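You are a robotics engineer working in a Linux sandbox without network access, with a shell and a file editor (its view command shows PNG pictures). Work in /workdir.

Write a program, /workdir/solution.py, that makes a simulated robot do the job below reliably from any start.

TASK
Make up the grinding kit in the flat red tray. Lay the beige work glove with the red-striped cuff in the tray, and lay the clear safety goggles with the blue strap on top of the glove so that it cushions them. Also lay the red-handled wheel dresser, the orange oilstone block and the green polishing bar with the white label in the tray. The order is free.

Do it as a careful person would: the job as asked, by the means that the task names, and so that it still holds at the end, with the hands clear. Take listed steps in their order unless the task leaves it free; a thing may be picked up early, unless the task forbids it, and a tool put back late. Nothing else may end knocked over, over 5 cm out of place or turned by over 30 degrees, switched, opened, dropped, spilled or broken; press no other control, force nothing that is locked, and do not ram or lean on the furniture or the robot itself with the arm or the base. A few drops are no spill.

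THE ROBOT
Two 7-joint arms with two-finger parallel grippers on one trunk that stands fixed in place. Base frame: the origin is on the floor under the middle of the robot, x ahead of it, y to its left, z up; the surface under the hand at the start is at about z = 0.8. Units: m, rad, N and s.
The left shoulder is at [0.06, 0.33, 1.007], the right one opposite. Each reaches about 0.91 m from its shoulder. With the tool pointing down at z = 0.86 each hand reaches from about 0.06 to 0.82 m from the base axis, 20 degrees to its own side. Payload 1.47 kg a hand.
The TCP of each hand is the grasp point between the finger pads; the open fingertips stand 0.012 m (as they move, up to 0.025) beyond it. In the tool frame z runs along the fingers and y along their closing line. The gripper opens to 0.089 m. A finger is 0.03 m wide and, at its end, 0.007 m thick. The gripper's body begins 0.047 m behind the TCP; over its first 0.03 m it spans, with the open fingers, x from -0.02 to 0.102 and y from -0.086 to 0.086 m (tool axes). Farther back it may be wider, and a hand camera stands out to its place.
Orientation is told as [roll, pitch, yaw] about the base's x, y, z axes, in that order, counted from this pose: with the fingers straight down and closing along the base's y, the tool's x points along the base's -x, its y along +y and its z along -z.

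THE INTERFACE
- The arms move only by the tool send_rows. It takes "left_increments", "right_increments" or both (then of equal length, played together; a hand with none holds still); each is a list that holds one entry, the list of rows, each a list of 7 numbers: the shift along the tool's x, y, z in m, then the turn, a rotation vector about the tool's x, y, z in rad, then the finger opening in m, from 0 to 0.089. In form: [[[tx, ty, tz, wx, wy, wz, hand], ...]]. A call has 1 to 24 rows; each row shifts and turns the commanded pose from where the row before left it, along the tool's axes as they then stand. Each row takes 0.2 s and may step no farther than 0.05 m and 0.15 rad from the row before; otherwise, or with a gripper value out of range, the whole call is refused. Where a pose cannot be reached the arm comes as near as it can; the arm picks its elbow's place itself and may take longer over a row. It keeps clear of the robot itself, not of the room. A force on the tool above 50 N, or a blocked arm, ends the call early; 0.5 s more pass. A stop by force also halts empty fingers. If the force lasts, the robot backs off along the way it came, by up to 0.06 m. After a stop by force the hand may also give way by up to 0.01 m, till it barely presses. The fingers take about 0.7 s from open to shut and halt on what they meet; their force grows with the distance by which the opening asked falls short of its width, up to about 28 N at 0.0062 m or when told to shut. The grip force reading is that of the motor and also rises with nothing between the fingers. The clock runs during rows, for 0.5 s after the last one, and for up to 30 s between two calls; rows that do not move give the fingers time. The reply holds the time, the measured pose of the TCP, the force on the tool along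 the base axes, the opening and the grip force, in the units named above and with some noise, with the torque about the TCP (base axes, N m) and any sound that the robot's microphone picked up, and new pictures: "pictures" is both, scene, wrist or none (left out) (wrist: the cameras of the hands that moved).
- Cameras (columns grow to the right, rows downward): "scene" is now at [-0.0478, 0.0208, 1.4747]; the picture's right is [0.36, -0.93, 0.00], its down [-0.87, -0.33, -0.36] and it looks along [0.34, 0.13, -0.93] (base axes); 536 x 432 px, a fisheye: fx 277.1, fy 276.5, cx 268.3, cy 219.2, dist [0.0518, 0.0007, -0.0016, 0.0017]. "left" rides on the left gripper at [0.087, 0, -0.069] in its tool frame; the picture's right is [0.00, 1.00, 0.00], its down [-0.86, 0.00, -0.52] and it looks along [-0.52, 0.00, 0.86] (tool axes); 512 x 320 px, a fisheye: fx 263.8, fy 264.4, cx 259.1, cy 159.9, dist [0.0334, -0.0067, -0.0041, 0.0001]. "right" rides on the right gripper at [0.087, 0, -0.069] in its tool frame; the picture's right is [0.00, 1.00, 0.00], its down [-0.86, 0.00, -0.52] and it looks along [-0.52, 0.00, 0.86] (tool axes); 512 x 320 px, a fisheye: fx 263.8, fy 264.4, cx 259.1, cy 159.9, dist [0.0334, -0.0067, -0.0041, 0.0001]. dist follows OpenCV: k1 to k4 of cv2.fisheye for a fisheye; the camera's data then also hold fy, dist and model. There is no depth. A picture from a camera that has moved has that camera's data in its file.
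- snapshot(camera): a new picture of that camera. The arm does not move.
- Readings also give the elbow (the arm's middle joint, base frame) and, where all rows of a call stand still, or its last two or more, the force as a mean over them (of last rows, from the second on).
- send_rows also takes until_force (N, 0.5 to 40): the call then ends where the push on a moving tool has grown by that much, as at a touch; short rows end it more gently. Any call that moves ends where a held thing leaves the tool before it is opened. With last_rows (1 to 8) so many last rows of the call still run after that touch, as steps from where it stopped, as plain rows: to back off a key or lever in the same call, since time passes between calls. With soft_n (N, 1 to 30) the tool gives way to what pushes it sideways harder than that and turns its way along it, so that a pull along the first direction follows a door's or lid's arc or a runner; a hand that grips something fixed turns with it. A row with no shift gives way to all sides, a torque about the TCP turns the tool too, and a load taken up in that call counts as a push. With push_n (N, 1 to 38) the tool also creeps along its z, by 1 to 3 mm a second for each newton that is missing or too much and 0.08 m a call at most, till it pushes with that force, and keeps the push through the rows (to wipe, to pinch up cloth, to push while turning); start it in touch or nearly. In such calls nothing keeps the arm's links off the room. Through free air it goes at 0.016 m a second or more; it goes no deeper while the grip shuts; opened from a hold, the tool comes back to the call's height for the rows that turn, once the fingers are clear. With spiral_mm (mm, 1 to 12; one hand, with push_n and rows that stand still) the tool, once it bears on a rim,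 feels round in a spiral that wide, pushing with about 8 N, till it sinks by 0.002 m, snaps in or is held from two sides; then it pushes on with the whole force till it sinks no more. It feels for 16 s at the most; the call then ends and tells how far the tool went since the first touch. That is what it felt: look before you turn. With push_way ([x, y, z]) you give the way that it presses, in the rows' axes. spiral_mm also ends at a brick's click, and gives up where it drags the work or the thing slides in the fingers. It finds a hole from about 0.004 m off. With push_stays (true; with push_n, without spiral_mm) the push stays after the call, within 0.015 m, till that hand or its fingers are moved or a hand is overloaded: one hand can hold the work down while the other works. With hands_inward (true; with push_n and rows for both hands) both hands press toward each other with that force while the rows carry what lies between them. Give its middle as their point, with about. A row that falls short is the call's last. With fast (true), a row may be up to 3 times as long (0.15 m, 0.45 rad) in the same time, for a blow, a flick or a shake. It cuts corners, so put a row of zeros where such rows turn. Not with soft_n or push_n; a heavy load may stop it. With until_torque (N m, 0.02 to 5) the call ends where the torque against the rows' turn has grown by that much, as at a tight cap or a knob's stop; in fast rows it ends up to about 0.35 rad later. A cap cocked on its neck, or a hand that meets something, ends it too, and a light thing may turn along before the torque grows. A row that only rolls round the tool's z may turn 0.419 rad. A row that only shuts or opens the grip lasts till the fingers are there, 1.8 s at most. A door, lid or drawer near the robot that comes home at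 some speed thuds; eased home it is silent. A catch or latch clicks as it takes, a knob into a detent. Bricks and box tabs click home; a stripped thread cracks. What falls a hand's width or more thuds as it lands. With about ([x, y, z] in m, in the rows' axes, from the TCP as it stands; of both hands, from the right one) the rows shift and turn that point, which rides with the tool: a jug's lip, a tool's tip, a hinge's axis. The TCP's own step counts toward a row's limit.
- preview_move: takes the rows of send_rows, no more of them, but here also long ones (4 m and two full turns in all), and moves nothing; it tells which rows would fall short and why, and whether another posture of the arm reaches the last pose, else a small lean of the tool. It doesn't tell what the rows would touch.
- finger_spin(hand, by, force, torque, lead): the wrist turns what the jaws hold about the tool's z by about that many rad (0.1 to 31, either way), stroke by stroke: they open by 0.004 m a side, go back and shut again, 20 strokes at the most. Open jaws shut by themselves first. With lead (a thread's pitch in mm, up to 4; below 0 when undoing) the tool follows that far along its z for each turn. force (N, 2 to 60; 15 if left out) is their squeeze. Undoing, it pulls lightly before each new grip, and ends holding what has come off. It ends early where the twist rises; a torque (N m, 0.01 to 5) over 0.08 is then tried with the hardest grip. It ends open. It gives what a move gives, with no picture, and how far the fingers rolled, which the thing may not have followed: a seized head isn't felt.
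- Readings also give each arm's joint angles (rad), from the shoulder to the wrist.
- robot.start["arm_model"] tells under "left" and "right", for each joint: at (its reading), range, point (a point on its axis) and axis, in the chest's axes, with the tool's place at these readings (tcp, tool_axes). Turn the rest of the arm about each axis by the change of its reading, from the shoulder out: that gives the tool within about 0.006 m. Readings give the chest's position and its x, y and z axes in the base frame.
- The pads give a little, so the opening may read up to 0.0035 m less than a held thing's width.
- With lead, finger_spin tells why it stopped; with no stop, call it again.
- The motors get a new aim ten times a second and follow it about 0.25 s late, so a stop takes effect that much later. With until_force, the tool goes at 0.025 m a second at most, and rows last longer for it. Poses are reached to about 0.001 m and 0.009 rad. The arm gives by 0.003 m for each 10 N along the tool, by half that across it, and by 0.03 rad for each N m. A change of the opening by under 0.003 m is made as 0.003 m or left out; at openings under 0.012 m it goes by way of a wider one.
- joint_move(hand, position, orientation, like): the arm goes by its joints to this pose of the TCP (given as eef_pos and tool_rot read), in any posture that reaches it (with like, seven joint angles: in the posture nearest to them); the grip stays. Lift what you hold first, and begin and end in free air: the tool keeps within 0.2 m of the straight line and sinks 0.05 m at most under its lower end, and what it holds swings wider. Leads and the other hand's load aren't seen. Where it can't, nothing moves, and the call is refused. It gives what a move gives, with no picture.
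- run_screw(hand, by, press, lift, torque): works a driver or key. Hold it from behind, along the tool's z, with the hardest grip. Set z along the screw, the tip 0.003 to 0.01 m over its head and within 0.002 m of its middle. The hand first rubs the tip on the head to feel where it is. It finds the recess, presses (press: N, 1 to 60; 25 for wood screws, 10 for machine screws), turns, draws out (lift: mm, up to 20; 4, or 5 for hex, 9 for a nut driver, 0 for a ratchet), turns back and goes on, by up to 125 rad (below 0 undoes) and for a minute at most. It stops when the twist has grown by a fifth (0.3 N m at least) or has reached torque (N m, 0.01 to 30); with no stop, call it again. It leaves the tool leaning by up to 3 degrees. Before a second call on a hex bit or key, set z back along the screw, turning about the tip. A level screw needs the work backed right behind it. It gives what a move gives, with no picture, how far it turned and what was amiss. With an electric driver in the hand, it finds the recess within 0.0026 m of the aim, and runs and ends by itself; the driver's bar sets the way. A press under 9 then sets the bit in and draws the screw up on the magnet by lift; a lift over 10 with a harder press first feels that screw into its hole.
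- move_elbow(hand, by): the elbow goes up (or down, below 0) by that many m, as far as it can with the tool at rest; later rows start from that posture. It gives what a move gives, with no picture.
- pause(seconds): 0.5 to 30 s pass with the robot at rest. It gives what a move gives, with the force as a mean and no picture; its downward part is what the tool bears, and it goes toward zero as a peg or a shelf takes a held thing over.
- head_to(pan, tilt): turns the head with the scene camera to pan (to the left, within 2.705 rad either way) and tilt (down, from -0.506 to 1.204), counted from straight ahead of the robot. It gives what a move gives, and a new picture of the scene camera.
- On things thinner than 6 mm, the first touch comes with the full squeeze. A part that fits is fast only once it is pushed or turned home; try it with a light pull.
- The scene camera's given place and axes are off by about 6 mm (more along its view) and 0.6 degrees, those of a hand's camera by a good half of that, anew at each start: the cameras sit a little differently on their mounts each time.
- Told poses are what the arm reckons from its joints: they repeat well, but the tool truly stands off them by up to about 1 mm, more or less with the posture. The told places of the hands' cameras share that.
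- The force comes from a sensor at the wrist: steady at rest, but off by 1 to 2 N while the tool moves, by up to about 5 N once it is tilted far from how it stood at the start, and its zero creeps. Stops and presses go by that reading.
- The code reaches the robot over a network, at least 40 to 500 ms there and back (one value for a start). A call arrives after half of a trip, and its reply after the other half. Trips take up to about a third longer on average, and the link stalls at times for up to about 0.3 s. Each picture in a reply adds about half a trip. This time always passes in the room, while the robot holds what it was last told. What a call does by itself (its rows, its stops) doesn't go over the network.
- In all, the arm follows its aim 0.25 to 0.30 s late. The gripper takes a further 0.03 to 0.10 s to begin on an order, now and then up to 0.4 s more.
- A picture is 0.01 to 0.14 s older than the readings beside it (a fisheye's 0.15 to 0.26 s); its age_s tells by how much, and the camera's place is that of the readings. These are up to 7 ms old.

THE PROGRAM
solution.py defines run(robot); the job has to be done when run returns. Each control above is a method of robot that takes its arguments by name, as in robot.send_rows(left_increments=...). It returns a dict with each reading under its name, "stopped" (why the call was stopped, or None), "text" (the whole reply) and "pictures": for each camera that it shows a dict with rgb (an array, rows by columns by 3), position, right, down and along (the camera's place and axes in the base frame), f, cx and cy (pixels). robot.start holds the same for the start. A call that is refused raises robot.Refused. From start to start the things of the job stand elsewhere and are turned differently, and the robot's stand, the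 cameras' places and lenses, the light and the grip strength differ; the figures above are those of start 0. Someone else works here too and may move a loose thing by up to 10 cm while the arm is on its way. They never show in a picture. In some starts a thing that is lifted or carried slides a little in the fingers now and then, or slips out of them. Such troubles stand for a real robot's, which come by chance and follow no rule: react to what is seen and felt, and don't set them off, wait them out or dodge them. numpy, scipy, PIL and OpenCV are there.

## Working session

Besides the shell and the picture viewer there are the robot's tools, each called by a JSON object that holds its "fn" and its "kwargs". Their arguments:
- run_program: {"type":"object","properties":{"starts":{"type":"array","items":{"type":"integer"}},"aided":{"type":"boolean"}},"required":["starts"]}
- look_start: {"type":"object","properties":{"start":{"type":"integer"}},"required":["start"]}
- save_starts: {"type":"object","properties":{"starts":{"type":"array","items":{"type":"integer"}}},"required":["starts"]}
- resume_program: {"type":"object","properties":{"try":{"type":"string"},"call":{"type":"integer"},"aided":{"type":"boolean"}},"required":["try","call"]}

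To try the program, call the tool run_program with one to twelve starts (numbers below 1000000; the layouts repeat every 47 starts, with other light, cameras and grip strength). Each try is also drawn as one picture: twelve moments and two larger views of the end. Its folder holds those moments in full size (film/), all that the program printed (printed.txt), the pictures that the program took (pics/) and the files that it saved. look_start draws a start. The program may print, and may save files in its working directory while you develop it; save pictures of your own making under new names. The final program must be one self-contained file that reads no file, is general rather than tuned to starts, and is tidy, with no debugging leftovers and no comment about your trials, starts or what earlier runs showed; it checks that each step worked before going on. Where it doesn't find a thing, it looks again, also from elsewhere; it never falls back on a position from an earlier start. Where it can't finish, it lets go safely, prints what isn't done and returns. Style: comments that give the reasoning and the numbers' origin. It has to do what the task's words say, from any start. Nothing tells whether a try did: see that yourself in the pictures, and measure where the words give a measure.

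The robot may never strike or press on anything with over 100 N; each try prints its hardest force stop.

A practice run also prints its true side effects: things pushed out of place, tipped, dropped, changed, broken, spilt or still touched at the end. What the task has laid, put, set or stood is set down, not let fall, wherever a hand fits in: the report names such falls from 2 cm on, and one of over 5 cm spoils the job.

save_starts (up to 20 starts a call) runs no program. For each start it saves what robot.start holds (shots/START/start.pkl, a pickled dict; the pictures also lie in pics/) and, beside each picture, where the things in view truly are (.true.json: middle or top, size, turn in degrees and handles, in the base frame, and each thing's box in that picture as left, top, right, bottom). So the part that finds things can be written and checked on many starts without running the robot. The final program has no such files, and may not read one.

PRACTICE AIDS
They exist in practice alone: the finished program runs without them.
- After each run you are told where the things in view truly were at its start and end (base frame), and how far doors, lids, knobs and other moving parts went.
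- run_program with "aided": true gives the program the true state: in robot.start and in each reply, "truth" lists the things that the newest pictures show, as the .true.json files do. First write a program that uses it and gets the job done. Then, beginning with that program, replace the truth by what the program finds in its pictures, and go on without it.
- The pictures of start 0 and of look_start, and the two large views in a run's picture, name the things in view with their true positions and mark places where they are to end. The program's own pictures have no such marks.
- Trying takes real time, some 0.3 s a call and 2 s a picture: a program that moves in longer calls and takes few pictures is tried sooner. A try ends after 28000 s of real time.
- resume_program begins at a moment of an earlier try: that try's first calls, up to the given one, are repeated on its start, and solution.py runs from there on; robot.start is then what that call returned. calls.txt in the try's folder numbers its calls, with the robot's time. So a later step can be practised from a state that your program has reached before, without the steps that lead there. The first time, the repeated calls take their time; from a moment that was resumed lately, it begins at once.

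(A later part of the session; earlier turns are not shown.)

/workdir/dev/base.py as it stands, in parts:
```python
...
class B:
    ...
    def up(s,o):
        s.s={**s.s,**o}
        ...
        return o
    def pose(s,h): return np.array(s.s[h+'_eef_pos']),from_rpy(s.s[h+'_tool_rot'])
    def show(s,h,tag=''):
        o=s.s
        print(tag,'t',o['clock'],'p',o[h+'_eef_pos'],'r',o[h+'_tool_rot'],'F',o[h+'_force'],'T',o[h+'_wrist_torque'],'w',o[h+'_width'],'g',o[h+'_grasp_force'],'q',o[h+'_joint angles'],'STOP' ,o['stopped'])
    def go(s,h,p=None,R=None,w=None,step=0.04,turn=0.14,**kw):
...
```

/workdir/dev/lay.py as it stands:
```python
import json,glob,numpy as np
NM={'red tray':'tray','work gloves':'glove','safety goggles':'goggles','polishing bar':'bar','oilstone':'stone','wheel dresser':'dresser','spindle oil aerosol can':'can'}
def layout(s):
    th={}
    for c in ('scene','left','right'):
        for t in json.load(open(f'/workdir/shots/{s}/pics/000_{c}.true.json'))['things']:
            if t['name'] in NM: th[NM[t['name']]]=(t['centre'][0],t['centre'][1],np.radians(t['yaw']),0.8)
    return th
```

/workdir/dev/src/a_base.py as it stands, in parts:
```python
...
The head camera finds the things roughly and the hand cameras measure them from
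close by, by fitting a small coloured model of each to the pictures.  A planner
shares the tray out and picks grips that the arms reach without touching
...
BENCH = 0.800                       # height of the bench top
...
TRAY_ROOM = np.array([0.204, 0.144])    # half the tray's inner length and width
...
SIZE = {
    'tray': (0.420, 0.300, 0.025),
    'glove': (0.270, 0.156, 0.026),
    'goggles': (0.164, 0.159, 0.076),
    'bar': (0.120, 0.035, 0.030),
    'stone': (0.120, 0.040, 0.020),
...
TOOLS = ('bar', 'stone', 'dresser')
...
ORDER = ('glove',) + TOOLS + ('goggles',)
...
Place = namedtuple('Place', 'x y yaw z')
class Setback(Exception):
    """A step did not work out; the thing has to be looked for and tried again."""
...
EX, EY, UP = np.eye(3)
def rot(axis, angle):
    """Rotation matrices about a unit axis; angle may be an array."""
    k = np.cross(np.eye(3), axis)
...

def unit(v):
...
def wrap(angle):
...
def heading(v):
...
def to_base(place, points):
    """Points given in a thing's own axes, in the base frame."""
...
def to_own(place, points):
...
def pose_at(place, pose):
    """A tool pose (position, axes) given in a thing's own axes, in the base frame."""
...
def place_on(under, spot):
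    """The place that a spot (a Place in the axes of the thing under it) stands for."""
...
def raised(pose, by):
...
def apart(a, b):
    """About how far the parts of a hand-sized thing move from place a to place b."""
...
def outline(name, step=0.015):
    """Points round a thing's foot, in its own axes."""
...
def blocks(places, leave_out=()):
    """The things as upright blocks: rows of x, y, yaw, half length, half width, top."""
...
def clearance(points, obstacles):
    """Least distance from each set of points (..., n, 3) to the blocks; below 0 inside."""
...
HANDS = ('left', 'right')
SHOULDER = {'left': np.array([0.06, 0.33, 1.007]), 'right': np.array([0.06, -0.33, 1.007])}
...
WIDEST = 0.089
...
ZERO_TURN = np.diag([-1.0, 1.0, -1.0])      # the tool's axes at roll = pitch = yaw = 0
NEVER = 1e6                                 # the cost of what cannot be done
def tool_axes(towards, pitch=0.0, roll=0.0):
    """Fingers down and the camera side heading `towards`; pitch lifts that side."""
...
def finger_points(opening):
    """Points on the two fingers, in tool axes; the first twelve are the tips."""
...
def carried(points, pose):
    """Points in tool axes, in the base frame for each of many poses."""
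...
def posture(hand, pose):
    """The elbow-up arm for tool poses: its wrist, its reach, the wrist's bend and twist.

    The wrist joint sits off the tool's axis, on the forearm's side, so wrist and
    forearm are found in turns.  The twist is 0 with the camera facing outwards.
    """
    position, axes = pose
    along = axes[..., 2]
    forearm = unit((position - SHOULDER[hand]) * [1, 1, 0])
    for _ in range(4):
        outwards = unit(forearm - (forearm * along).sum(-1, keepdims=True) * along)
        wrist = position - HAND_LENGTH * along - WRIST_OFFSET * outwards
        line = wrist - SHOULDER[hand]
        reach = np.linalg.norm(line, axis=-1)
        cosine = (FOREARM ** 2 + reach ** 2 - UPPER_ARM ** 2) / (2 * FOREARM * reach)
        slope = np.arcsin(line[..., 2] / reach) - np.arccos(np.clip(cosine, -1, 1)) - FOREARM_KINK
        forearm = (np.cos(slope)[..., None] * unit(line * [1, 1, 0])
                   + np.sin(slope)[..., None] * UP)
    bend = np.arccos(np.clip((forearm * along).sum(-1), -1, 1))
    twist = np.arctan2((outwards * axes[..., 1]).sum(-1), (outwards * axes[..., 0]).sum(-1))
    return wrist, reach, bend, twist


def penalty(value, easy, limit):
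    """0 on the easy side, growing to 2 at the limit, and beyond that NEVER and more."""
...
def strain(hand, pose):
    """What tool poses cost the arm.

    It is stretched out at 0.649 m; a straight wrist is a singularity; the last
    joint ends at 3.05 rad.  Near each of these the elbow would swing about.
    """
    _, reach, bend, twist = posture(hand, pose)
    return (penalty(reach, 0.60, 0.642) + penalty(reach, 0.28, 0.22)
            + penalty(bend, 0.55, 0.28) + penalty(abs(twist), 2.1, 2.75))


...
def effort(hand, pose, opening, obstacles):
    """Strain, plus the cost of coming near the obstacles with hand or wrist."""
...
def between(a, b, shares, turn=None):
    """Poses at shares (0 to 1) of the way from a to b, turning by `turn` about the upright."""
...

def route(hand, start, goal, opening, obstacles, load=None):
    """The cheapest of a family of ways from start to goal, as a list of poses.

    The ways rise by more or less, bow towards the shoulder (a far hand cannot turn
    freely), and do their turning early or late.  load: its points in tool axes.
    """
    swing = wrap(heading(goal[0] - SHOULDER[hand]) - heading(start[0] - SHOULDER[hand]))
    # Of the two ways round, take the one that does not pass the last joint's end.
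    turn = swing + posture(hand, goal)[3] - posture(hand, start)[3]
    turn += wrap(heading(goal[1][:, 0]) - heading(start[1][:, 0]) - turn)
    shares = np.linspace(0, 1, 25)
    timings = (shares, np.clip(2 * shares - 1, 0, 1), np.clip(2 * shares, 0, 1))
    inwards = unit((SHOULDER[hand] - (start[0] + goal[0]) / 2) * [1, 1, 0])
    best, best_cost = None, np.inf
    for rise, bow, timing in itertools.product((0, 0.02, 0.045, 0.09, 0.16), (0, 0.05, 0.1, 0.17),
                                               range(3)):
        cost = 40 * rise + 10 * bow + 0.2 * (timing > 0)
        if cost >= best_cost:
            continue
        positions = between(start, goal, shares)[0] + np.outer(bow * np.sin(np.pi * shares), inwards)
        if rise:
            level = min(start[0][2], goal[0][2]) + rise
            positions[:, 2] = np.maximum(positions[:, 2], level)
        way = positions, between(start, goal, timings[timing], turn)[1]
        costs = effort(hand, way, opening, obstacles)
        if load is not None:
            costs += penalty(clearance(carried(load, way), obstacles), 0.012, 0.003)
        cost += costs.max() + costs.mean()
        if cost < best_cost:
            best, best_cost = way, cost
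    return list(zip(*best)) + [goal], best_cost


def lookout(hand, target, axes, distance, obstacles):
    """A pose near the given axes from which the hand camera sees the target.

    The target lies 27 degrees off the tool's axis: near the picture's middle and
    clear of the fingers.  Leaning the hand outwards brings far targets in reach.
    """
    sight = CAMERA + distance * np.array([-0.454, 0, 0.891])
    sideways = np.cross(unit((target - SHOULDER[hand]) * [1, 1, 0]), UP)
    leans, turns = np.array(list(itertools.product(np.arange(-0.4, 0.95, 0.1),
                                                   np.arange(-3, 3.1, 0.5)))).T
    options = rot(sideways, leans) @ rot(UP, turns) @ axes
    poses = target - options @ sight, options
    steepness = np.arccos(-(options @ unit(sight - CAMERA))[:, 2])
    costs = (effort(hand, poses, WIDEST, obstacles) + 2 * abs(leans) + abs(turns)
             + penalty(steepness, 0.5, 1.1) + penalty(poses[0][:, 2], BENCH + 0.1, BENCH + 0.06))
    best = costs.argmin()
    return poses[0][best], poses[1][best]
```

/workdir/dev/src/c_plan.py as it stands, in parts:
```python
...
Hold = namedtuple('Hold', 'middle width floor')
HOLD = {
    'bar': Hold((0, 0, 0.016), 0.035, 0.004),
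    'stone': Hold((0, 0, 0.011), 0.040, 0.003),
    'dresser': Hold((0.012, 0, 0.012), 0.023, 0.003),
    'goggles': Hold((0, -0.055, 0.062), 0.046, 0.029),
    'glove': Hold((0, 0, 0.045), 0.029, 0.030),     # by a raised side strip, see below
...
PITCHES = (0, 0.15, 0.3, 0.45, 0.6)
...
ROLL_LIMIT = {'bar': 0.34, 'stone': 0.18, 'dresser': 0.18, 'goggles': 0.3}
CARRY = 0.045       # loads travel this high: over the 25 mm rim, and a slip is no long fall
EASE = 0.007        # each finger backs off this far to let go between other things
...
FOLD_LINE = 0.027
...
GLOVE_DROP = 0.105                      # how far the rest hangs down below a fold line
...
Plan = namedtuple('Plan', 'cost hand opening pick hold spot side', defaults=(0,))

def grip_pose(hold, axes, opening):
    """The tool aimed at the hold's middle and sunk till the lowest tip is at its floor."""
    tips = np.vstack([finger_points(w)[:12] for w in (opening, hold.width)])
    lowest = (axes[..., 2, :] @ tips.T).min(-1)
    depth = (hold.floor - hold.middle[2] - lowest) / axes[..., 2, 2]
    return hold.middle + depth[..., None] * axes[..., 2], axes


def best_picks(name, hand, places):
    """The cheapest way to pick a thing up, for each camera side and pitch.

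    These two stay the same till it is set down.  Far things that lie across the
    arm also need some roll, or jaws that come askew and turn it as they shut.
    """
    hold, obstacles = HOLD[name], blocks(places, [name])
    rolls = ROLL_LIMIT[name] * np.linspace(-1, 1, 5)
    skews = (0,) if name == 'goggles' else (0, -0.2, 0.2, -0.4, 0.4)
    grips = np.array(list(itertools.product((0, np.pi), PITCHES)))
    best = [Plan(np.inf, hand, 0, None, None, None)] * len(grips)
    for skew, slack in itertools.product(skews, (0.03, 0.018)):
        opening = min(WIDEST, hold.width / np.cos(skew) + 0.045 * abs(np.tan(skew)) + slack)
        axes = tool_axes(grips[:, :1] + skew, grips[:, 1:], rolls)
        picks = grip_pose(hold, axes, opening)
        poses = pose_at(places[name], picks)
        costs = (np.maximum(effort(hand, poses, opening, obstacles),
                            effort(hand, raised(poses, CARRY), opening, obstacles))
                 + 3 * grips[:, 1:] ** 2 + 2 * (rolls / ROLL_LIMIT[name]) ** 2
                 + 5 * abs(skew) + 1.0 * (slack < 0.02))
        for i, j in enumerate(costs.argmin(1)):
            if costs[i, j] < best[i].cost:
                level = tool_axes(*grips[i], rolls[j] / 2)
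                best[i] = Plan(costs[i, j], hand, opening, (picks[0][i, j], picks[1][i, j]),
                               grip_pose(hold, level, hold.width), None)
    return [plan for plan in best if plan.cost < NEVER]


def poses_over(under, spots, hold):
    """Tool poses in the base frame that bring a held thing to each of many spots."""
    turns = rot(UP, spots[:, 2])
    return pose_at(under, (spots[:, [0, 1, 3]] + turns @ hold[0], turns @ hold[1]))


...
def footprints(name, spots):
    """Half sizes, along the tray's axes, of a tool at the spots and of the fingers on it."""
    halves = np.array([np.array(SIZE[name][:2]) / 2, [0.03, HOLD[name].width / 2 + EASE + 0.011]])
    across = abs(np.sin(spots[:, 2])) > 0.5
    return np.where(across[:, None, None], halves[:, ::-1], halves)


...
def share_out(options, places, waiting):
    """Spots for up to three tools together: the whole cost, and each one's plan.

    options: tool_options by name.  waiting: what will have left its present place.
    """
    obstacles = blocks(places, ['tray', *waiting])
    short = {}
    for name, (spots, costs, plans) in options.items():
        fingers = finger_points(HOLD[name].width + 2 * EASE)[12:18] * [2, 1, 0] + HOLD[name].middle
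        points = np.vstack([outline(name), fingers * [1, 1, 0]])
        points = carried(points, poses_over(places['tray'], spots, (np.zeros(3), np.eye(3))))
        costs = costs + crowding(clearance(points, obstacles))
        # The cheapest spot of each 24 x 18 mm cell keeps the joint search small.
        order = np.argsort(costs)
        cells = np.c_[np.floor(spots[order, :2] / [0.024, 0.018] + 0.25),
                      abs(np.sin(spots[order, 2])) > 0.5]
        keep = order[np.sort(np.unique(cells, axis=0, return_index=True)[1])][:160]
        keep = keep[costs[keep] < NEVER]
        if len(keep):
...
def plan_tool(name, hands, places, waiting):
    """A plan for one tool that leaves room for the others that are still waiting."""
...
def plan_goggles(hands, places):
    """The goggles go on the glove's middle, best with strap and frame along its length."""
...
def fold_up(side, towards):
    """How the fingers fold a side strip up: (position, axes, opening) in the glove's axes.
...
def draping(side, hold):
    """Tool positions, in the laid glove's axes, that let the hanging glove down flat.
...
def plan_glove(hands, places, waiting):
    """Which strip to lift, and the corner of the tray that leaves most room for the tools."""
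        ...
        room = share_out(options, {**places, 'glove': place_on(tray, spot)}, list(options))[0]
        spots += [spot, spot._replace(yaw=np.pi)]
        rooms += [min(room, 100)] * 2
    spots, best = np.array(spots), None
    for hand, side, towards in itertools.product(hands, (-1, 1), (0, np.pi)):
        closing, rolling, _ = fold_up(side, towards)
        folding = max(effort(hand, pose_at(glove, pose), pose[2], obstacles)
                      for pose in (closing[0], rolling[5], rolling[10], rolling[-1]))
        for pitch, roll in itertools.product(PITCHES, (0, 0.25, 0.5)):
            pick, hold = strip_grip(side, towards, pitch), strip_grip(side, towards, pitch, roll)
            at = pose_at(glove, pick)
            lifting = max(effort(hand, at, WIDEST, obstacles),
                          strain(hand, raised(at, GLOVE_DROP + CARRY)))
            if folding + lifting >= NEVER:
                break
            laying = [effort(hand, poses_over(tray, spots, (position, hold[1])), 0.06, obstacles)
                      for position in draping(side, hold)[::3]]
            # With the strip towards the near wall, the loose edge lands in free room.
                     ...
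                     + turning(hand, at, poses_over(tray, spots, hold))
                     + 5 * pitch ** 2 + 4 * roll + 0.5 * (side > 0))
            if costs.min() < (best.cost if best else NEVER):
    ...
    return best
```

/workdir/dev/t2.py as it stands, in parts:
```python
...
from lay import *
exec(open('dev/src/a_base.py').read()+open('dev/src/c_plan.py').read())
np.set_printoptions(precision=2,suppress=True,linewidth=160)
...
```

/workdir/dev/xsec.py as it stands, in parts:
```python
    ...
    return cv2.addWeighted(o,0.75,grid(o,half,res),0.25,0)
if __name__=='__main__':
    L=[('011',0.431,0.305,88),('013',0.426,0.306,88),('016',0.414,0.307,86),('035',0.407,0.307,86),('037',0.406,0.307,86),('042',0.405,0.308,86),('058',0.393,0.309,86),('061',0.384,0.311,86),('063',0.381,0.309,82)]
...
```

```bash
cd /workdir; python3 - <<'E'
p='dev/src/a_base.py'; s=open(p).read()
def rep(a,b):
    global s
    assert s.count(a)==1,(a,s.count(a)); s=s.replace(a,b)
rep('''    forearm = unit((position - SHOULDER[hand]) * [1, 1, 0])
    for _ in range(4):
        outwards = unit(forearm - (forearm * along).sum(-1, keepdims=True) * along)
''','''    forearm = unit((position - SHOULDER[hand]) * [1, 1, 0])
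    bend = np.ones(position.shape[:-1])
    for _ in range(4):
        # The arm passes a straight wrist without flipping it, by moving its elbow.
        side = forearm + 1.5 * np.maximum(0.5 - bend, 0)[..., None] * UP
        outwards = unit(side - (side * along).sum(-1, keepdims=True) * along)
''')
rep('''                   + np.sin(slope)[..., None] * UP)
    bend = np.arccos(np.clip((forearm * along).sum(-1), -1, 1))
''','''                   + np.sin(slope)[..., None] * UP)
        bend = np.arctan2((forearm * outwards).sum(-1), (forearm * along).sum(-1))
''')
rep('''    return (penalty(reach, 0.60, 0.642) + penalty(reach, 0.28, 0.22)
            + penalty(bend, 0.55, 0.28) + penalty(abs(twist), 2.1, 2.75))''',
'''    across = -np.sign(SHOULDER[hand][1]) * pose[0][..., 1]      # towards the other arm
    return (penalty(reach, 0.60, 0.642) + penalty(reach, 0.26, 0.17)
            + 4 * penalty(bend, 0.6, -0.25) + penalty(abs(twist), 2.1, 2.75)
            + 2 * penalty(across, 0.1, 0.42))''')
old=s[s.index("def route("):s.index("def lookout(")]
new='''def route(hand, start, goal, opening, obstacles, load=None):
    """The cheapest of a family of ways from start to goal: a list of poses, and its cost.

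    The ways rise by more or less, bow towards the shoulder (a far hand cannot turn
    freely) or away from it, and do their turning early or late.
    load: points on what the hand holds, measured from the TCP at the start.
    """
    swing = wrap(heading(goal[0] - SHOULDER[hand]) - heading(start[0] - SHOULDER[hand]))
    # Of the two ways round, take the one that does not pass the last joint's end.
    turn = swing + posture(hand, goal)[3] - posture(hand, start)[3]
    turn += wrap(heading(goal[1][:, 0]) - heading(start[1][:, 0]) - turn)
    shares = np.linspace(0, 1, 25)
    timings = (shares, np.clip(1.6 * shares - 0.6, 0, 1), np.clip(1.6 * shares, 0, 1))
    inwards = unit((SHOULDER[hand] - (start[0] + goal[0]) / 2) * [1, 1, 0])
    best, best_cost = None, np.inf
    for rise, bow, timing in itertools.product((0, 0.02, 0.045, 0.09, 0.16),
                                               (0, 0.05, -0.07, 0.1, 0.17), timings):
        cost = (20 if load is None else 100) * rise + 10 * abs(bow) + 0.2 * (timing is not shares)
        if cost >= best_cost:
            continue
        positions = between(start, goal, shares)[0] + np.outer(bow * np.sin(np.pi * shares), inwards)
        positions[:, 2] = np.maximum(positions[:, 2], min(start[0][2], goal[0][2]) + rise)
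        way = positions, between(start, goal, timing, turn)[1]
        costs = effort(hand, way, opening, obstacles)
        if load is not None:
            gap = clearance(carried(load, (positions, rot(UP, turn * timing))), obstacles)
            costs += penalty(gap, 0.012, 0.003)
        cost += costs.max() + costs.mean()
        if cost < best_cost:
            best, best_cost = way, cost
    # One pose for every 30 mm, or for every 0.12 rad, describes the way well enough.
    count = max(np.linalg.norm(np.diff(best[0], axis=0), axis=1).sum() / 0.03, abs(turn) / 0.12, 1)
    keep = np.unique(np.linspace(0, 24, int(np.ceil(count)) + 1).round().astype(int))
    return list(zip(best[0][keep], best[1][keep])) + [goal], best_cost


'''
s=s.replace(old,new)
open(p,'w').write(s)

p='dev/src/c_plan.py'; s=open(p).read()
rep('''def grip_pose(hold, axes, opening):
    """The tool aimed at the hold's middle and sunk till the lowest tip is at its floor."""''',
'''def grip_pose(hold, axes, opening, shift=0.0):
    """The tool aimed at the hold's middle (plus a shift along u), its lowest tip at the floor."""''')
rep("    return hold.middle + depth[..., None] * axes[..., 2], axes","    return hold.middle + np.multiply.outer(shift, EX) + depth[..., None] * axes[..., 2], axes")
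old=s[s.index("def best_picks("):s.index("def poses_over(")]
new='''def best_picks(name, hand, places):
    """The cheapest way to pick a thing up, for each camera side, pitch and grip point.

    These stay the same till it is set down.  For the farthest spots a tool is held
    30 mm off its middle.  Far things that lie across the arm also need some roll,
    or jaws that come askew and turn the thing as they shut.
    """
    hold, obstacles = HOLD[name], blocks(places, [name])
    rolls = ROLL_LIMIT[name] * np.linspace(-1, 1, 5)
    skews = (0, -0.2, 0.2, -0.4, 0.4) if name in TOOLS else (0,)
    leans = [(pitch, 0) for pitch in PITCHES] + [(PITCHES[-1], 0.03)] * (name in TOOLS)
    towards, pitches, shifts = np.array([(side, pitch, -back * np.cos(side)) for side in (0, np.pi)
                                         for pitch, back in leans]).T[..., None]
    best = [Plan(np.inf, hand, 0, None, None, None)] * len(towards)
    for skew, slack in itertools.product(skews, (0.03, 0.018)):
        opening = min(WIDEST, hold.width / np.cos(skew) + 0.045 * abs(np.tan(skew)) + slack)
        picks = grip_pose(hold, tool_axes(towards + skew, pitches, rolls), opening, shifts)
        poses = pose_at(places[name], picks)
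        costs = (np.maximum(effort(hand, poses, opening, obstacles),
                            effort(hand, raised(poses, CARRY), opening, obstacles))
                 + 3 * pitches ** 2 + 2 * (rolls / ROLL_LIMIT[name]) ** 2 + 80 * abs(shifts)
                 + 5 * abs(skew) + 1.0 * (slack < 0.02))
        for i, j in enumerate(costs.argmin(1)):
            if costs[i, j] < best[i].cost:
                level = tool_axes(towards[i, 0], pitches[i, 0], rolls[j] / 2)
                best[i] = Plan(costs[i, j], hand, opening, (picks[0][i, j], picks[1][i, j]),
                               grip_pose(hold, level, hold.width, shifts[i, 0]), None)
    return [plan for plan in best if plan.cost < NEVER]


'''
s=s.replace(old,new)
rep("[0.03, HOLD[name].width / 2 + EASE + 0.011]","[0.05, HOLD[name].width / 2 + EASE + 0.011]")
rep('''        fingers = finger_points(HOLD[name].width + 2 * EASE)[12:18] * [2, 1, 0] + HOLD[name].middle
        points = np.vstack([outline(name), fingers * [1, 1, 0]])
''','''        fingers = finger_points(HOLD[name].width + 2 * EASE)[12:18] * [3, 1, 0]
        points = np.vstack([outline(name), fingers])
''')
rep("itertools.product(PITCHES, (0, 0.25, 0.5))","itertools.product(PITCHES, (0.25, 0, 0.5))")
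rep("+ 5 * pitch ** 2 + 4 * roll + 0.5 * (side > 0))","+ 5 * pitch ** 2 + 3 * abs(roll - 0.25) + 0.5 * (side > 0))")
open(p,'w').write(s)
E
cat > dev/src/d_job.py <<'E'


# --------------------------------------------------------------------- the job

# Parked out to the sides, the arms hide nothing of the bench from the head camera.
PARKING = {'left': np.array([0.17, 0.62, 1.12]), 'right': np.array([0.17, -0.62, 1.12])}
ELBOW_UP = [-1.2, -0.5, 0.0, 2.2, 0.0, 1.4, 0.0]    # joint angles near that pose, for both arms
TOUCH = 3.0         # N; a moving tool's force reading is off by up to 2 N
VIEW_DISTANCE = {'tray': 0.42, 'glove': 0.34, 'goggles': 0.28}      # 0.24 for the tools
ATTEMPTS = 5        # for each thing


class Job:
    def __init__(self, robot):
        self.robot = robot
        self.readings = dict(robot.start)
        self.opening = dict.fromkeys(HANDS, WIDEST)     # as last asked for
        self.parked = set()
        self.places = {}        # where each thing was last seen
        self.laid = set()       # what has been set down gently and not dropped since

    # ---- moving

    def call(self, control, **arguments):
        reply = getattr(self.robot, control)(**arguments)
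        self.readings.update(reply)
        return reply

    def pose(self, hand):
        turn = Rotation.from_euler('xyz', self.readings[hand + '_tool_rot']).as_matrix()
        return np.array(self.readings[hand + '_eef_pos']), turn @ ZERO_TURN

    def width(self, hand):
        return self.readings[hand + '_width']

    def play(self, hand, poses, **options):
        """One call through (position, axes, opening) steps; gives why it stopped, or None."""
        rows = [[*(a[1].T @ (b[0] - a[0])), *Rotation.from_matrix(a[1].T @ b[1]).as_rotvec(),
                 min(b[2], WIDEST)] for a, b in zip(poses, poses[1:])]
        self.opening[hand] = rows[-1][6]
        self.parked.discard(hand)
        rows = np.array(rows).tolist()
        return self.call('send_rows', **{hand + '_increments': [rows]}, **options)['stopped']

    def follow(self, hand, poses, step=0.045, opening=None, **options):
        """Move through the poses, by at most `step` a row; gives why it stopped, or None."""
        opening = self.opening[hand] if opening is None else opening
        steps = []
        for a, b in zip([self.pose(hand), *poses], poses):
            angle = Rotation.from_matrix(a[1].T @ b[1]).magnitude()
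            count = int(max(np.linalg.norm(b[0] - a[0]) / step, angle / 0.135)) + 1
            steps += zip(*between(a, b, np.arange(1, count + 1) / count), [opening] * count)
        for first in range(0, len(steps), 24):
            # Later calls go on from the commanded pose, which the step before names.
            before = steps[first - 1] if first else self.pose(hand)
            stopped = self.play(hand, [before, *steps[first:first + 24]], **options)
            if stopped:
                return stopped
        return None

    def reach(self, hand, poses, **options):
        """Follow an empty hand's way to its end.

        Coming off a thing that the fingers only touched stops a call as if it had been lost.
        """
        for _ in range(3):
            stopped = self.follow(hand, poses, **options)
            if not stopped or 'left the tool' not in stopped:
                break
            here = self.pose(hand)[0]
            poses = poses[int(np.argmin([np.linalg.norm(p[0] - here) for p in poses])):]
        if stopped or np.linalg.norm(self.pose(hand)[0] - poses[-1][0]) > 0.012:
            raise Setback(f'the {hand} hand did not get where it was sent ({stopped})')

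    def set_fingers(self, hand, opening):
        here = self.pose(hand)
        self.play(hand, [here, (*here, opening)])

    def travel(self, hand, goal, opening=WIDEST):
        """Bring an empty hand to a pose, past all the things."""
        widest = max(opening, self.opening[hand])
        way, _ = route(hand, self.pose(hand), goal, widest, blocks(self.places))
        self.reach(hand, way, opening=opening)

    def lower(self, hand, goal, beyond=0.0):
        """Go to a pose and on downwards till a touch; gives how far above the pose it ended."""
        for _ in range(3):
            stopped = self.follow(hand, [raised(goal, -beyond)], step=0.005, until_force=TOUCH)
            if not stopped or 'left the tool' not in stopped:
                break
        return self.pose(hand)[0][2] - goal[0][2]

    def rise(self, hand, by):
        """Draw an empty hand up out of the things, and back a little where it is stretched."""
        position, axes = self.pose(hand)
        back = unit((SHOULDER[hand] - position) * [1, 1, 0])
        excess = max(0.0, posture(hand, (position + by * UP, axes))[1] - 0.64)
        self.reach(hand, [(position + by * UP + excess * back, axes)], step=0.02)

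    def park(self, hand):
        """Take an arm aside, and give it a posture with room in every joint."""
        if hand in self.parked:
            return
        goal = PARKING[hand], tool_axes(heading(PARKING[hand] - SHOULDER[hand]))
        if self.pose(hand)[0][2] < 1.0:     # a joint move may sink and stray: first get clear
            self.travel(hand, goal)
        turn = Rotation.from_matrix(goal[1] @ ZERO_TURN).as_euler('xyz')
        self.call('joint_move', hand=hand, position=goal[0].tolist(), orientation=turn.tolist(),
                  like=ELBOW_UP)
        self.parked.add(hand)

    # ---- looking

    def look(self, camera):
        """Take a picture and bring the places up to date; gives the names of what it showed."""
        picture = self.call('snapshot', camera=camera)['pictures'][camera]
        return update_places(self.places, picture, self.readings.get(camera + '_width'))

    def survey(self):
        for hand in HANDS:
            self.park(hand)
        picture = self.call('head_to', pan=0.2, tilt=0.85)['pictures']['scene']
        return update_places(self.places, picture, None)

    def view(self, hand, target, distance, axes=None):
        """Look at a point with a hand's camera, the other arm being out of the way."""
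        self.park(HANDS[hand == 'left'])
        axes = self.pose(hand)[1] if axes is None else axes
        upright = tool_axes(heading(axes[:, 0]))
        self.travel(hand, lookout(hand, np.asarray(target), upright, distance, blocks(self.places)))
        return self.look(hand)

    def inspect(self, hand, name, axes=None):
        """Measure a thing from close by; where it is not, look for it."""
        for _ in range(3):
            if name not in self.places and not self.search(name):
                break
            place = self.places[name]
            target = [place.x, place.y, place.z + SIZE[name][2] / 2]
            seen = self.view(hand, target, VIEW_DISTANCE.get(name, 0.24), axes)
            if name not in seen:
                self.places.pop(name, None)
            elif np.hypot(self.places[name].x - place.x, self.places[name].y - place.y) < 0.04:
                return
        raise Setback(f'the {name} is not to be seen')

    def search(self, name):
        """Look for a thing with the head camera, then over the bench with each hand's."""
        self.survey()
        for x, y in ((0.6, 0.0), (0.7, 0.45), (0.4, 0.4), (0.7, -0.35), (0.4, -0.3)):
            if name not in self.places:
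                self.view(HANDS[y < 0], [x, y, BENCH], 0.45)
        return name in self.places

    # ---- one thing

    def in_place(self, name):
        """Whether a thing, as last seen, lies where the task wants it."""
        under = 'glove' if name == 'goggles' else 'tray'
        if not (name in self.laid and name in self.places and under in self.places):
            return False
        place = self.places[name]
        if name == 'goggles':       # the frame and the strap's back both stand on the glove
            feet = to_own(self.places['glove'], to_base(place, [(0, -0.045, 0), (0, 0.04, 0)]))
            return self.in_place('glove') and (abs(feet[:, :2]) < [0.115, 0.062]).all()
        points = to_base(place, outline(name))
        inside = (abs(to_own(self.places['tray'], points)[:, :2]) < TRAY_ROOM + 0.003).all()
        others = blocks(self.places, ['tray', 'goggles', name] if name in TOOLS else SIZE)
        return inside and clearance(points, others) > -0.008

    def plan(self, name, hands):
        waiting = [other for other in ORDER if other != name and not self.in_place(other)]
        for needed in (name, 'glove' if name == 'goggles' else 'tray'):
            if needed not in self.places and not self.search(needed):
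                raise Setback(f'the {needed} is not to be seen')
        if name == 'glove':
            return plan_glove(hands, self.places, waiting)
        if name == 'goggles':
            return plan_goggles(hands, self.places)
        return plan_tool(name, hands, self.places, waiting)

    def first_pose(self, name, plan):
        """Where the hand first meets the thing."""
        if name == 'glove':
            closing = fold_up(plan.side, heading(plan.pick[1][:, 0]))[0]
            return pose_at(self.places[name], closing[0])
        return pose_at(self.places[name], plan.pick)

    def approach(self, name):
        """Plan, and bring the open hand over the thing; a last look shows it is still there."""
        plan = self.plan(name, HANDS)
        hand = plan.hand if plan else HANDS[self.places[name].y < 0]
        self.inspect(hand, name, plan and self.first_pose(name, plan)[1])
        for _ in range(3):
            plan = self.plan(name, [hand])
            if plan is None:
                raise Setback(f'there is no way to grip the {name} and set it down')
            before = self.places[name]
            self.travel(hand, raised(self.first_pose(name, plan), SIZE[name][2] + 0.02), plan.opening)
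            self.look(hand)
            if name in self.places and apart(self.places[name], before) < 0.012:
                return plan
            self.inspect(hand, name)
        raise Setback(f'the {name} does not stay where it was seen')

    def holds(self, hand, name):
        """Whether the fingers stand about as far apart as the thing is thick."""
        return -0.012 < self.width(hand) - HOLD[name].width < 0.022

    def grip(self, name, hand, pose):
        """Sink the open fingers round a thing and shut them."""
        above = pose[0] * [1, 1, 0] + self.pose(hand)[0] * UP, pose[1]
        if np.linalg.norm(above[0] - self.pose(hand)[0]) > 0.004:
            self.reach(hand, [above])
        if self.lower(hand, pose) > 0.006:
            raise Setback(f'the fingers met something above the {name}')
        self.laid.discard(name)
        self.set_fingers(hand, 0.0)
        if not self.holds(hand, name):
            raise Setback(f'the fingers did not close on the {name}')

    def haul(self, name, hand, poses, **options):
        """Move a held thing; gives why the move stopped, or None."""
        stopped = self.follow(hand, poses, **options)
        if not self.holds(hand, name):
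            self.places.pop(name, None)
            raise Setback(f'the {name} slipped out of the fingers')
        return stopped

    def carry(self, name, hand, goal, load):
        """Carry a held thing to a pose.  load: its points, measured from the TCP.

        A thing may slide down in the fingers, which shows in their opening, and it
        would then drag along whatever it meets.  So the way is gone in short
        stretches, by touch near other things, and higher after any sign of a slide.
        """
        obstacles, first = blocks(self.places, [name]), self.pose(hand)

        def load_at(pose):
            return load @ rot(UP, heading(pose[1][:, 0]) - heading(first[1][:, 0])).T

        for higher in (0.0, 0.02, 0.04):
            start, width = raised(self.pose(hand), min(higher, 0.02)), self.width(hand)
            way, _ = route(hand, start, raised(goal, higher), width, obstacles, load_at(start))
            near = [clearance(pose[0] + load_at(pose) - CARRY * UP, obstacles) < 0.03 for pose in way]
            for i in range(0, len(way), 3):
                options = {'until_force': TOUCH} if any(near[i:i + 3]) else {}
                stopped = self.haul(name, hand, way[i:i + 3], step=0.032, **options)
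                if stopped or (higher < 0.04 and abs(self.width(hand) - width) > 0.0012):
                    break
            else:
                return
        raise Setback(f'the way with the {name} is barred')

    def move_thing(self, name, plan):
        """Take a tool or the goggles to the planned spot and set it down by touch."""
        hand, place = plan.hand, self.places[name]
        self.grip(name, hand, self.first_pose(name, plan))
        load = to_base(place, outline(name)) - self.pose(hand)[0]
        del self.places[name]
        self.haul(name, hand, [raised(self.pose(hand), CARRY)], step=0.012)
        target = place_on(self.places['glove' if name == 'goggles' else 'tray'], plan.spot)
        goal = pose_at(target, plan.hold)
        self.carry(name, hand, raised(goal, BENCH + CARRY - target.z), load)
        self.lower(hand, goal, beyond=0.004)
        held = self.holds(hand, name)
        self.set_fingers(hand, min(WIDEST, max(self.width(hand), HOLD[name].width) + 2 * EASE))
        self.places[name] = target
        self.rise(hand, SIZE[name][2] + 0.025)
        if not held:
            raise Setback(f'the {name} slipped out as it was set down')

    def fold_strip(self, plan):
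        """Fold one side strip of the glove up; gives the pose for gripping it."""
        hand, glove = plan.hand, self.places['glove']
        closing, rolling, line = fold_up(plan.side, heading(plan.pick[1][:, 0]))
        start = pose_at(glove, closing[0])
        self.reach(hand, [(start[0] * [1, 1, 0] + self.pose(hand)[0] * UP, start[1])],
                   opening=closing[0][2])
        if abs(self.lower(hand, start, beyond=0.008)) > 0.0065:
            raise Setback('the fingers did not come down astride the edge of the glove')
        self.laid.discard('glove')
        for poses in (closing, rolling):    # 8 N keeps the glove under the inner fingertip
            self.play(hand, poses, push_n=8)
        position, axes = self.pose(hand)
        out = rot(UP, glove.yaw) @ (plan.side * EY)
        self.reach(hand, [(position + 0.003 * out + 0.012 * UP, axes)], step=0.004)
        pick = pose_at(glove, (plan.pick[0] + (line[1] - plan.side * FOLD_LINE) * EY, plan.pick[1]))
        self.reach(hand, [raised(pick, 0.033)], step=0.01, opening=WIDEST)
        return pick

    def smooth(self, hand, pose, sides):
        """Stroke raised strips of the glove flat, from its middle outwards.

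        pose: any tool pose in the glove's axes that the arm reaches there.
        """
        glove, self.opening[hand] = self.places['glove'], 0.0
        over_top = SIZE['glove'][2] + 0.007
        middle = grip_pose(Hold((0, 0, over_top), 0.0, over_top), pose[1], 0.0)
        for side in sides:
            start, end = (pose_at(glove, (middle[0] + side * v * EY, middle[1])) for v in (-0.012, 0.055))
            self.reach(hand, [raised(start, 0.04), raised(start, 0.04)])
            self.lower(hand, start)
            self.follow(hand, [end], step=0.005, until_force=2 * TOUCH)
            self.rise(hand, 0.04)

    def move_glove(self, plan):
        """Lift the glove by a folded-up strip, and drape it over the planned spot."""
        hand, glove = plan.hand, self.places['glove']
        self.grip('glove', hand, self.fold_strip(plan))
        del self.places['glove']
        # Going up over its middle keeps the trailing side inside the room it lay in.
        position, axes = self.pose(hand)
        inwards = rot(UP, glove.yaw) @ (-plan.side * EY)
        self.haul('glove', hand, [(position + 0.035 * inwards + (GLOVE_DROP + CARRY) * UP, axes)],
                  step=0.015)
        hanging = outline('glove') * [1, 0.3, 0] - (GLOVE_DROP + plan.pick[0][2]) * UP
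        target = place_on(self.places['tray'], plan.spot)
        way = [pose_at(target, (position, plan.hold[1])) for position in draping(plan.side, plan.hold)]
        self.carry('glove', hand, way[0], hanging @ rot(UP, glove.yaw).T)
        self.haul('glove', hand, way[1:-2], step=0.012, until_force=2 * TOUCH)
        self.lower(hand, way[-1])
        held = self.holds(hand, 'glove')
        self.set_fingers(hand, 0.06)
        self.places['glove'] = target
        position, axes = self.pose(hand)
        self.reach(hand, [(position - 0.045 * axes[:, 2], axes)], step=0.012)
        if not held:
            raise Setback('the glove slipped out as it was laid down')
        self.smooth(hand, plan.hold, [plan.side])

    def put(self, name):
        """One attempt at one thing, ending with a look at how it lies."""
        plan = self.approach(name)
        if name == 'glove':
            self.move_glove(plan)
        else:
            self.move_thing(name, plan)
        self.laid.add(name)
        self.inspect(plan.hand, 'tray')

    def let_go(self):
        """After a setback: set down whatever a hand still holds, and get the hands clear."""
        for hand in set(HANDS) - self.parked:
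            position, axes = self.pose(hand)
            if self.opening[hand] == 0 and self.width(hand) > 0.008:
                self.lower(hand, (position * [1, 1, 0] + (BENCH + 0.027) * UP, axes))
            if self.opening[hand] == 0:
                self.set_fingers(hand, min(WIDEST, self.width(hand) + 2 * EASE))
            for _ in range(3):
                if self.pose(hand)[0][2] < BENCH + 0.1:
                    position, axes = self.pose(hand)
                    self.follow(hand, [(position * [1, 1, 0] + (BENCH + 0.11) * UP, axes)], step=0.02)

    def work(self):
        """Do what is not done yet, till all is done or the attempts are used up."""
        self.survey()
        self.inspect('left', 'tray')
        attempts = dict.fromkeys(ORDER, ATTEMPTS)
        while True:
            due = [name for name in ORDER if attempts[name] and not self.in_place(name)
                   and (name != 'goggles' or self.in_place('glove'))]
            if not due:
                return
            attempts[due[0]] -= 1
            try:
                self.put(due[0])
            except (Setback, self.robot.Refused) as setback:
                print(f'{due[0]}: {setback}')
                self.let_go()


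def run(robot):
    job = Job(robot)
    job.work()
    for hand in HANDS:
        job.park(hand)
    missing = [name for name in ORDER if not job.in_place(name)]
    print('Not done: ' + ', '.join(missing) if missing else 'The kit is made up.')
E
cat > dev/src/shim_truth.py <<'E'


# ---- DEV: truth in place of perception
USE_TRUTH = True
def update_places(places, picture, opening):
    seen = set()
    for name, t in _truth.items():
        if t['centre'][2] < 0.7: continue
        z = round(t['foot_top_z'][0], 3)
        z = BENCH if z < 0.801 else z
        places[name] = Place(t['centre'][0], t['centre'][1], np.radians(t['yaw']), z)
        seen.add(name)
    return seen
E
cat > dev/src/shim.py <<'E'


# ---- DEV logging
import pickle, sys, time
np.set_printoptions(precision=3, suppress=True, linewidth=200)
_NM={'red tray':'tray','work gloves':'glove','safety goggles':'goggles','polishing bar':'bar','oilstone':'stone','wheel dresser':'dresser','spindle oil aerosol can':'can'}
_truth={}; _n=[0]
def _stack():
    f=sys._getframe(2); out=[]
    while f and f.f_code.co_name!='work' and len(out)<9:
        if f.f_code.co_name not in ('play','follow','call','_call','_w'): out.append(f.f_code.co_name)
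        f=f.f_back
    return '<'.join(out[:3])
_call0=Job.call
def _call(self,control,**a):
    r=_call0(self,control,**a); _n[0]+=1
    h=a.get('hand') or ('left' if 'left_increments' in a else 'right' if 'right_increments' in a else None)
    if h:
        n=len(a.get(h+'_increments',[[]])[0]); o={k:v for k,v in a.items() if k in('until_force','push_n')}
        print('%3d %6.1f %s %-28s n%-2d %s p %s r %s F %s w %.4f q %s %s'%(_n[0],r['clock'],h[0],_stack(),n,''.join(k[0]+str(v) for k,v in o.items()),r[h+'_eef_pos'],np.round(r[h+'_tool_rot'],2).tolist(),r[h+'_force'],r[h+'_width'],np.round(r[h+'_joint angles'],1).tolist(),('STOP '+r['stopped'][:110]) if r['stopped'] else ''))
        for line in r['text'].split('\n'):
            if any(w in line.lower() for w in ('sound','thud','short','heard')): print('      TEXT',line[:200])
    if r.get('pictures'):
        _truth.clear()
        for t in r.get('truth') or []:
            if t['name'] in _NM: _truth[_NM[t['name']]]=t
            elif t['name']!='tray': print('      OTHER',t)
        for c,p in r['pictures'].items():
            if not globals().get('MOCK'): pickle.dump(dict(picture=p,camera=c,width=r.get(c+'_width'),truth=dict(_truth),places={k:tuple(v) for k,v in self.places.items()},where=_stack(),readings={k:v for k,v in r.items() if k not in('pictures','truth','text')}),open('view_%03d_%s.pkl'%(_n[0],c),'wb'))
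            print('%3d %6.1f PICTURE %s %s'%(_n[0],r['clock'],c,_stack()),' '.join('%s(%.3f %.3f %d z%.3f-%.3f t%d)'%(k,*t['centre'][:2],t['yaw'],*t['foot_top_z'],t['tilt']) for k,t in _truth.items()))
    return r
Job.call=_call
_plan0=Job.plan
def _plan(self,name,hands):
    t=time.time(); p=_plan0(self,name,hands)
    ang=lambda R:np.round([np.arcsin(np.clip(R[2,0]/np.hypot(R[2,0],R[2,2]),-1,1)),np.arcsin(R[2,1]),heading(R[:,1])+np.pi/2],2)
    if p is None: print('    PLAN',name,'NONE')
    else:
        tg=place_on(self.places['glove' if name=='goggles' else 'tray'],p.spot)
        print('    PLAN %s %s cost %.1f open %.3f pick %s hold %s at %s spot %s side %d target %.3f %.3f %d (%.1fs)'%(name,p.hand,p.cost,p.opening,ang(p.pick[1]),ang(p.hold[1]),p.hold[0],np.array(p.spot)[:3],p.side,tg.x,tg.y,np.degrees(tg.yaw),time.time()-t))
    return p
Job.plan=_plan
_route0=route
def route(*a,**k):
    w,c=_route0(*a,**k)
    if c>12: print('    ROUTE cost %.1f'%c,a[1][0],'->',a[2][0])
    return w,c
E
cat > dev/mock.py <<'E'
import sys,time,io,contextlib; sys.path.insert(0,'dev')
from lay import *
G={'MOCK':True}
exec(''.join(open(f'dev/src/{n}.py').read() for n in ('a_base','c_plan','d_job','shim','shim_truth')),G)
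globals().update({k:v for k,v in G.items() if not k.startswith('__')})
INV={v:k for k,v in NM.items()}
class Mock:
    class Refused(Exception): pass
    def __init__(s,lay):
        s.P={k:Place(*v) for k,v in lay.items()}; s.t=0; s.held={}
        s.pose={'left':(np.array([.45,.3,1.05]),ZERO_TURN),'right':(np.array([.4,-.1,1.05]),ZERO_TURN)}; s.w={h:.089 for h in HANDS}; s.start=s.rep(); s.worst=0
    def rep(s,pic=None,stopped=None):
        r={'clock':s.t,'stopped':stopped,'text':'','pictures':{pic:{}} if pic else {}}
        for h in HANDS:
            r.update({h+'_eef_pos':s.pose[h][0].round(4).tolist(),h+'_tool_rot':Rotation.from_matrix(s.pose[h][1]@ZERO_TURN).as_euler('xyz').tolist(),h+'_width':s.w[h],h+'_force':[0,0,0],h+'_joint angles':list(map(float,posture(h,s.pose[h])[1:]))})
        if pic: r['truth']=[dict(name=INV[k],centre=[p.x,p.y,p.z],yaw=np.degrees(p.yaw),tilt=0,foot_top_z=[p.z,p.z]) for k,p in s.P.items()]
        return r
    def snapshot(s,camera): s.t+=.4; return s.rep(camera)
    def head_to(s,**k): s.t+=2; return s.rep('scene')
    def joint_move(s,hand,position,orientation,like):
        s.pose[hand]=np.array(position),Rotation.from_euler('xyz',orientation).as_matrix()@ZERO_TURN; s.t+=3; return s.rep()
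    def send_rows(s,until_force=None,push_n=None,**k):
        (key,(rows,)),=[(a,b) for a,b in k.items() if 'incr' in a]; h=key.split('_')[0]; assert 1<=len(rows)<=24; s.t+=.8
        for r in rows:
            r=np.array(r); assert np.linalg.norm(r[:3])<=.05 and np.linalg.norm(r[3:6])<=.15 and 0<=r[6]<=.089,r
            p,R=s.pose[h]; s.pose[h]=p+R@r[:3],R@Rotation.from_rotvec(r[3:6]).as_matrix(); s.t+=max(.2,np.linalg.norm(r[:3])/.025 if until_force else 0)
            _,reach,bend,tw=posture(h,s.pose[h])
            if reach>.648 or abs(tw)>2.9 or bend<-.2 or reach<.17: print('    BAD posture',reach,bend,tw)
            if s.job.name and s.job.name=='glove' and until_force and not s.held and s.job.folding and s.pose[h][0][2]<s.job.folding: return s.rep(stopped='force')
            if r[6]==0 and h not in s.held and len(rows)==1 and s.pose[h][0][2]<.9 and s.w[h]>.03:
                s.held[h]=s.job.name; s.w[h]=HOLD[s.job.name].width
            elif r[6]>0 and h in s.held:
                n=s.held.pop(h); s.P[n]=place_on(s.P['glove' if n=='goggles' else 'tray'],s.job.last.spot); s.w[h]=r[6]
            elif h not in s.held: s.w[h]=r[6]
        return s.rep()
class J(Job):
    name=None; folding=None
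    def approach(self,name):
        self.name=name; self.last=Job.approach(self,name); return self.last
    def fold_strip(self,plan):
        self.folding=self.first_pose('glove',plan)[0][2]; lower=self.lower
        def once(*a,**k):
            r=lower(*a,**k); self.folding=None; return 0
        self.lower=once
        try: return Job.fold_strip(self,plan)
        finally: del self.lower
def go(lay):
    m=Mock(lay); j=J(m); m.job=j; G['_n'][0]=0; j.work()
    for h in HANDS: j.park(h)
    return [n for n in ORDER if not j.in_place(n)],m.t,G['_n'][0]
if __name__=='__main__':
    for s in map(int,sys.argv[2:]):
        lay=layout(s); lay.setdefault('can',(0.65,0.80,0,0.8)); t=time.time()
        b=io.StringIO()
        with contextlib.redirect_stdout(b): r=go(lay)
        L=b.getvalue().split('\n')
        if sys.argv[1]=='v': print('\n'.join(l[:200] for l in L))
        print('==',s,r,'cpu %.0f'%(time.time()-t))
        if sys.argv[1]!='v':
            for i,l in enumerate(L):
                if 'ROUTE' in l or ('BAD' in l and 'BAD' not in L[i+1]) or 'NONE' in l or l[:1].isalpha(): print(l[:150],'|',L[i+1][:60])
E
(ulimit -v 3000000; timeout 550 python3 -u dev/mock.py v 1 | cut -c1-170)
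```

```text
  1    3.0 l park<survey                  n0   p [0.17, 0.62, 1.12] r [0.0, 0.0, -1.93] F [0, 0, 0] w 0.0890 q [0.4, 1.6, 0.0] 
  2    6.0 r park<survey                  n0   p [0.17, -0.62, 1.12] r [0.0, 0.0, 1.93] F [0, 0, 0] w 0.0890 q [0.4, 1.6, 0.0] 
  3    8.0 PICTURE scene survey glove(0.457 0.437 53 z0.800-0.800 t0) goggles(0.768 0.412 74 z0.800-0.800 t0) dresser(0.532 -0.340 11 z0.800-0.800 t0) stone(0.772 -0.309 
  4   13.6 l reach<travel<view            n24  p [0.6174, 0.114, 1.0991] r [0.28, -0.05, -1.94] F [0, 0, 0] w 0.0890 q [0.6, 1.2, 1.5] 
  5   14.8 l reach<travel<view            n2   p [0.6369, 0.092, 1.0982] r [0.29, -0.06, -1.94] F [0, 0, 0] w 0.0890 q [0.6, 1.2, 1.6] 
  6   15.2 PICTURE left look<view<inspect glove(0.457 0.437 53 z0.800-0.800 t0) goggles(0.768 0.412 74 z0.800-0.800 t0) dresser(0.532 -0.340 11 z0.800-0.800 t0) stone(0.7
    PLAN glove left cost 3.5 open 0.089 pick [0.15 0.   0.  ] hold [0.15 0.5  0.  ] at [-0.002  0.048  0.052] spot [0.047 0.044 0.   ] side 1 target 0.715 -0.001 9 (0.7s)
  7   19.4 l reach<travel<view            n17  p [0.4975, 0.4908, 1.047] r [0.0, -0.0, -2.22] F [0, 0, 0] w 0.0890 q [0.5, 1.3, 0.6] 
  8   19.8 PICTURE left look<view<inspect glove(0.457 0.437 53 z0.800-0.800 t0) goggles(0.768 0.412 74 z0.800-0.800 t0) dresser(0.532 -0.340 11 z0.800-0.800 t0) stone(0.7
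    PLAN glove left cost 3.5 open 0.089 pick [0.15 0.   0.  ] hold [0.15 0.5  0.  ] at [-0.002  0.048  0.052] spot [0.047 0.044 0.   ] side 1 target 0.715 -0.001 9 (0.7s)
  9   22.4 l reach<travel<approach        n9   p [0.4194, 0.4654, 0.8747] r [0.23, 0.0, -2.22] F [0, 0, 0] w 0.0890 q [0.3, 0.7, 0.2] 
 10   22.8 PICTURE left look<approach<approach glove(0.457 0.437 53 z0.800-0.800 t0) goggles(0.768 0.412 74 z0.800-0.800 t0) dresser(0.532 -0.340 11 z0.800-0.800 t0) ston
 11   23.8 l reach<fold_strip<fold_strip  n1   p [0.4193, 0.4653, 0.8747] r [0.23, 0.0, -2.22] F [0, 0, 0] w 0.0880 q [0.3, 0.7, 0.2] 
 12   26.6 l lower<once<fold_strip        n11 u3.0 p [0.4194, 0.4654, 0.8257] r [0.23, 0.0, -2.22] F [0, 0, 0] w 0.0880 q [0.3, 0.5, 0.1] STOP force
 13   29.0 l fold_strip<fold_strip<move_glove n8  p8 p [0.4241, 0.4619, 0.8307] r [0.28, -0.0, -2.22] F [0, 0, 0] w 0.0725 q [0.3, 0.5, 0.1] 
 14   32.8 l fold_strip<fold_strip<move_glove n15 p8 p [0.4583, 0.4361, 0.8552] r [-0.83, -0.0, -2.22] F [0, 0, 0] w 0.0436 q [0.5, 1.6, 1.1] 
 15   34.4 l reach<fold_strip<fold_strip  n4   p [0.4559, 0.4379, 0.8672] r [-0.83, -0.0, -2.22] F [0, 0, 0] w 0.0436 q [0.5, 1.6, 1.1] 
 16   36.6 l reach<fold_strip<fold_strip  n7   p [0.4391, 0.4481, 0.8904] r [-0.0, 0.15, -2.22] F [0, 0, 0] w 0.0890 q [0.3, 0.7, 0.8] 
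 17   38.8 l lower<grip<move_glove        n7  u3.0 p [0.4391, 0.4482, 0.8574] r [-0.0, 0.15, -2.22] F [0, 0, 0] w 0.0890 q [0.3, 0.6, 0.8] 
 18   39.8 l set_fingers<grip<move_glove  n1   p [0.4391, 0.4482, 0.8574] r [-0.0, 0.15, -2.22] F [0, 0, 0] w 0.0290 q [0.3, 0.6, 0.8] 
 19   42.8 l haul<move_glove<put          n11  p [0.4671, 0.4271, 1.0074] r [-0.0, 0.15, -2.22] F [0, 0, 0] w 0.0290 q [0.4, 1.1, 0.8] 
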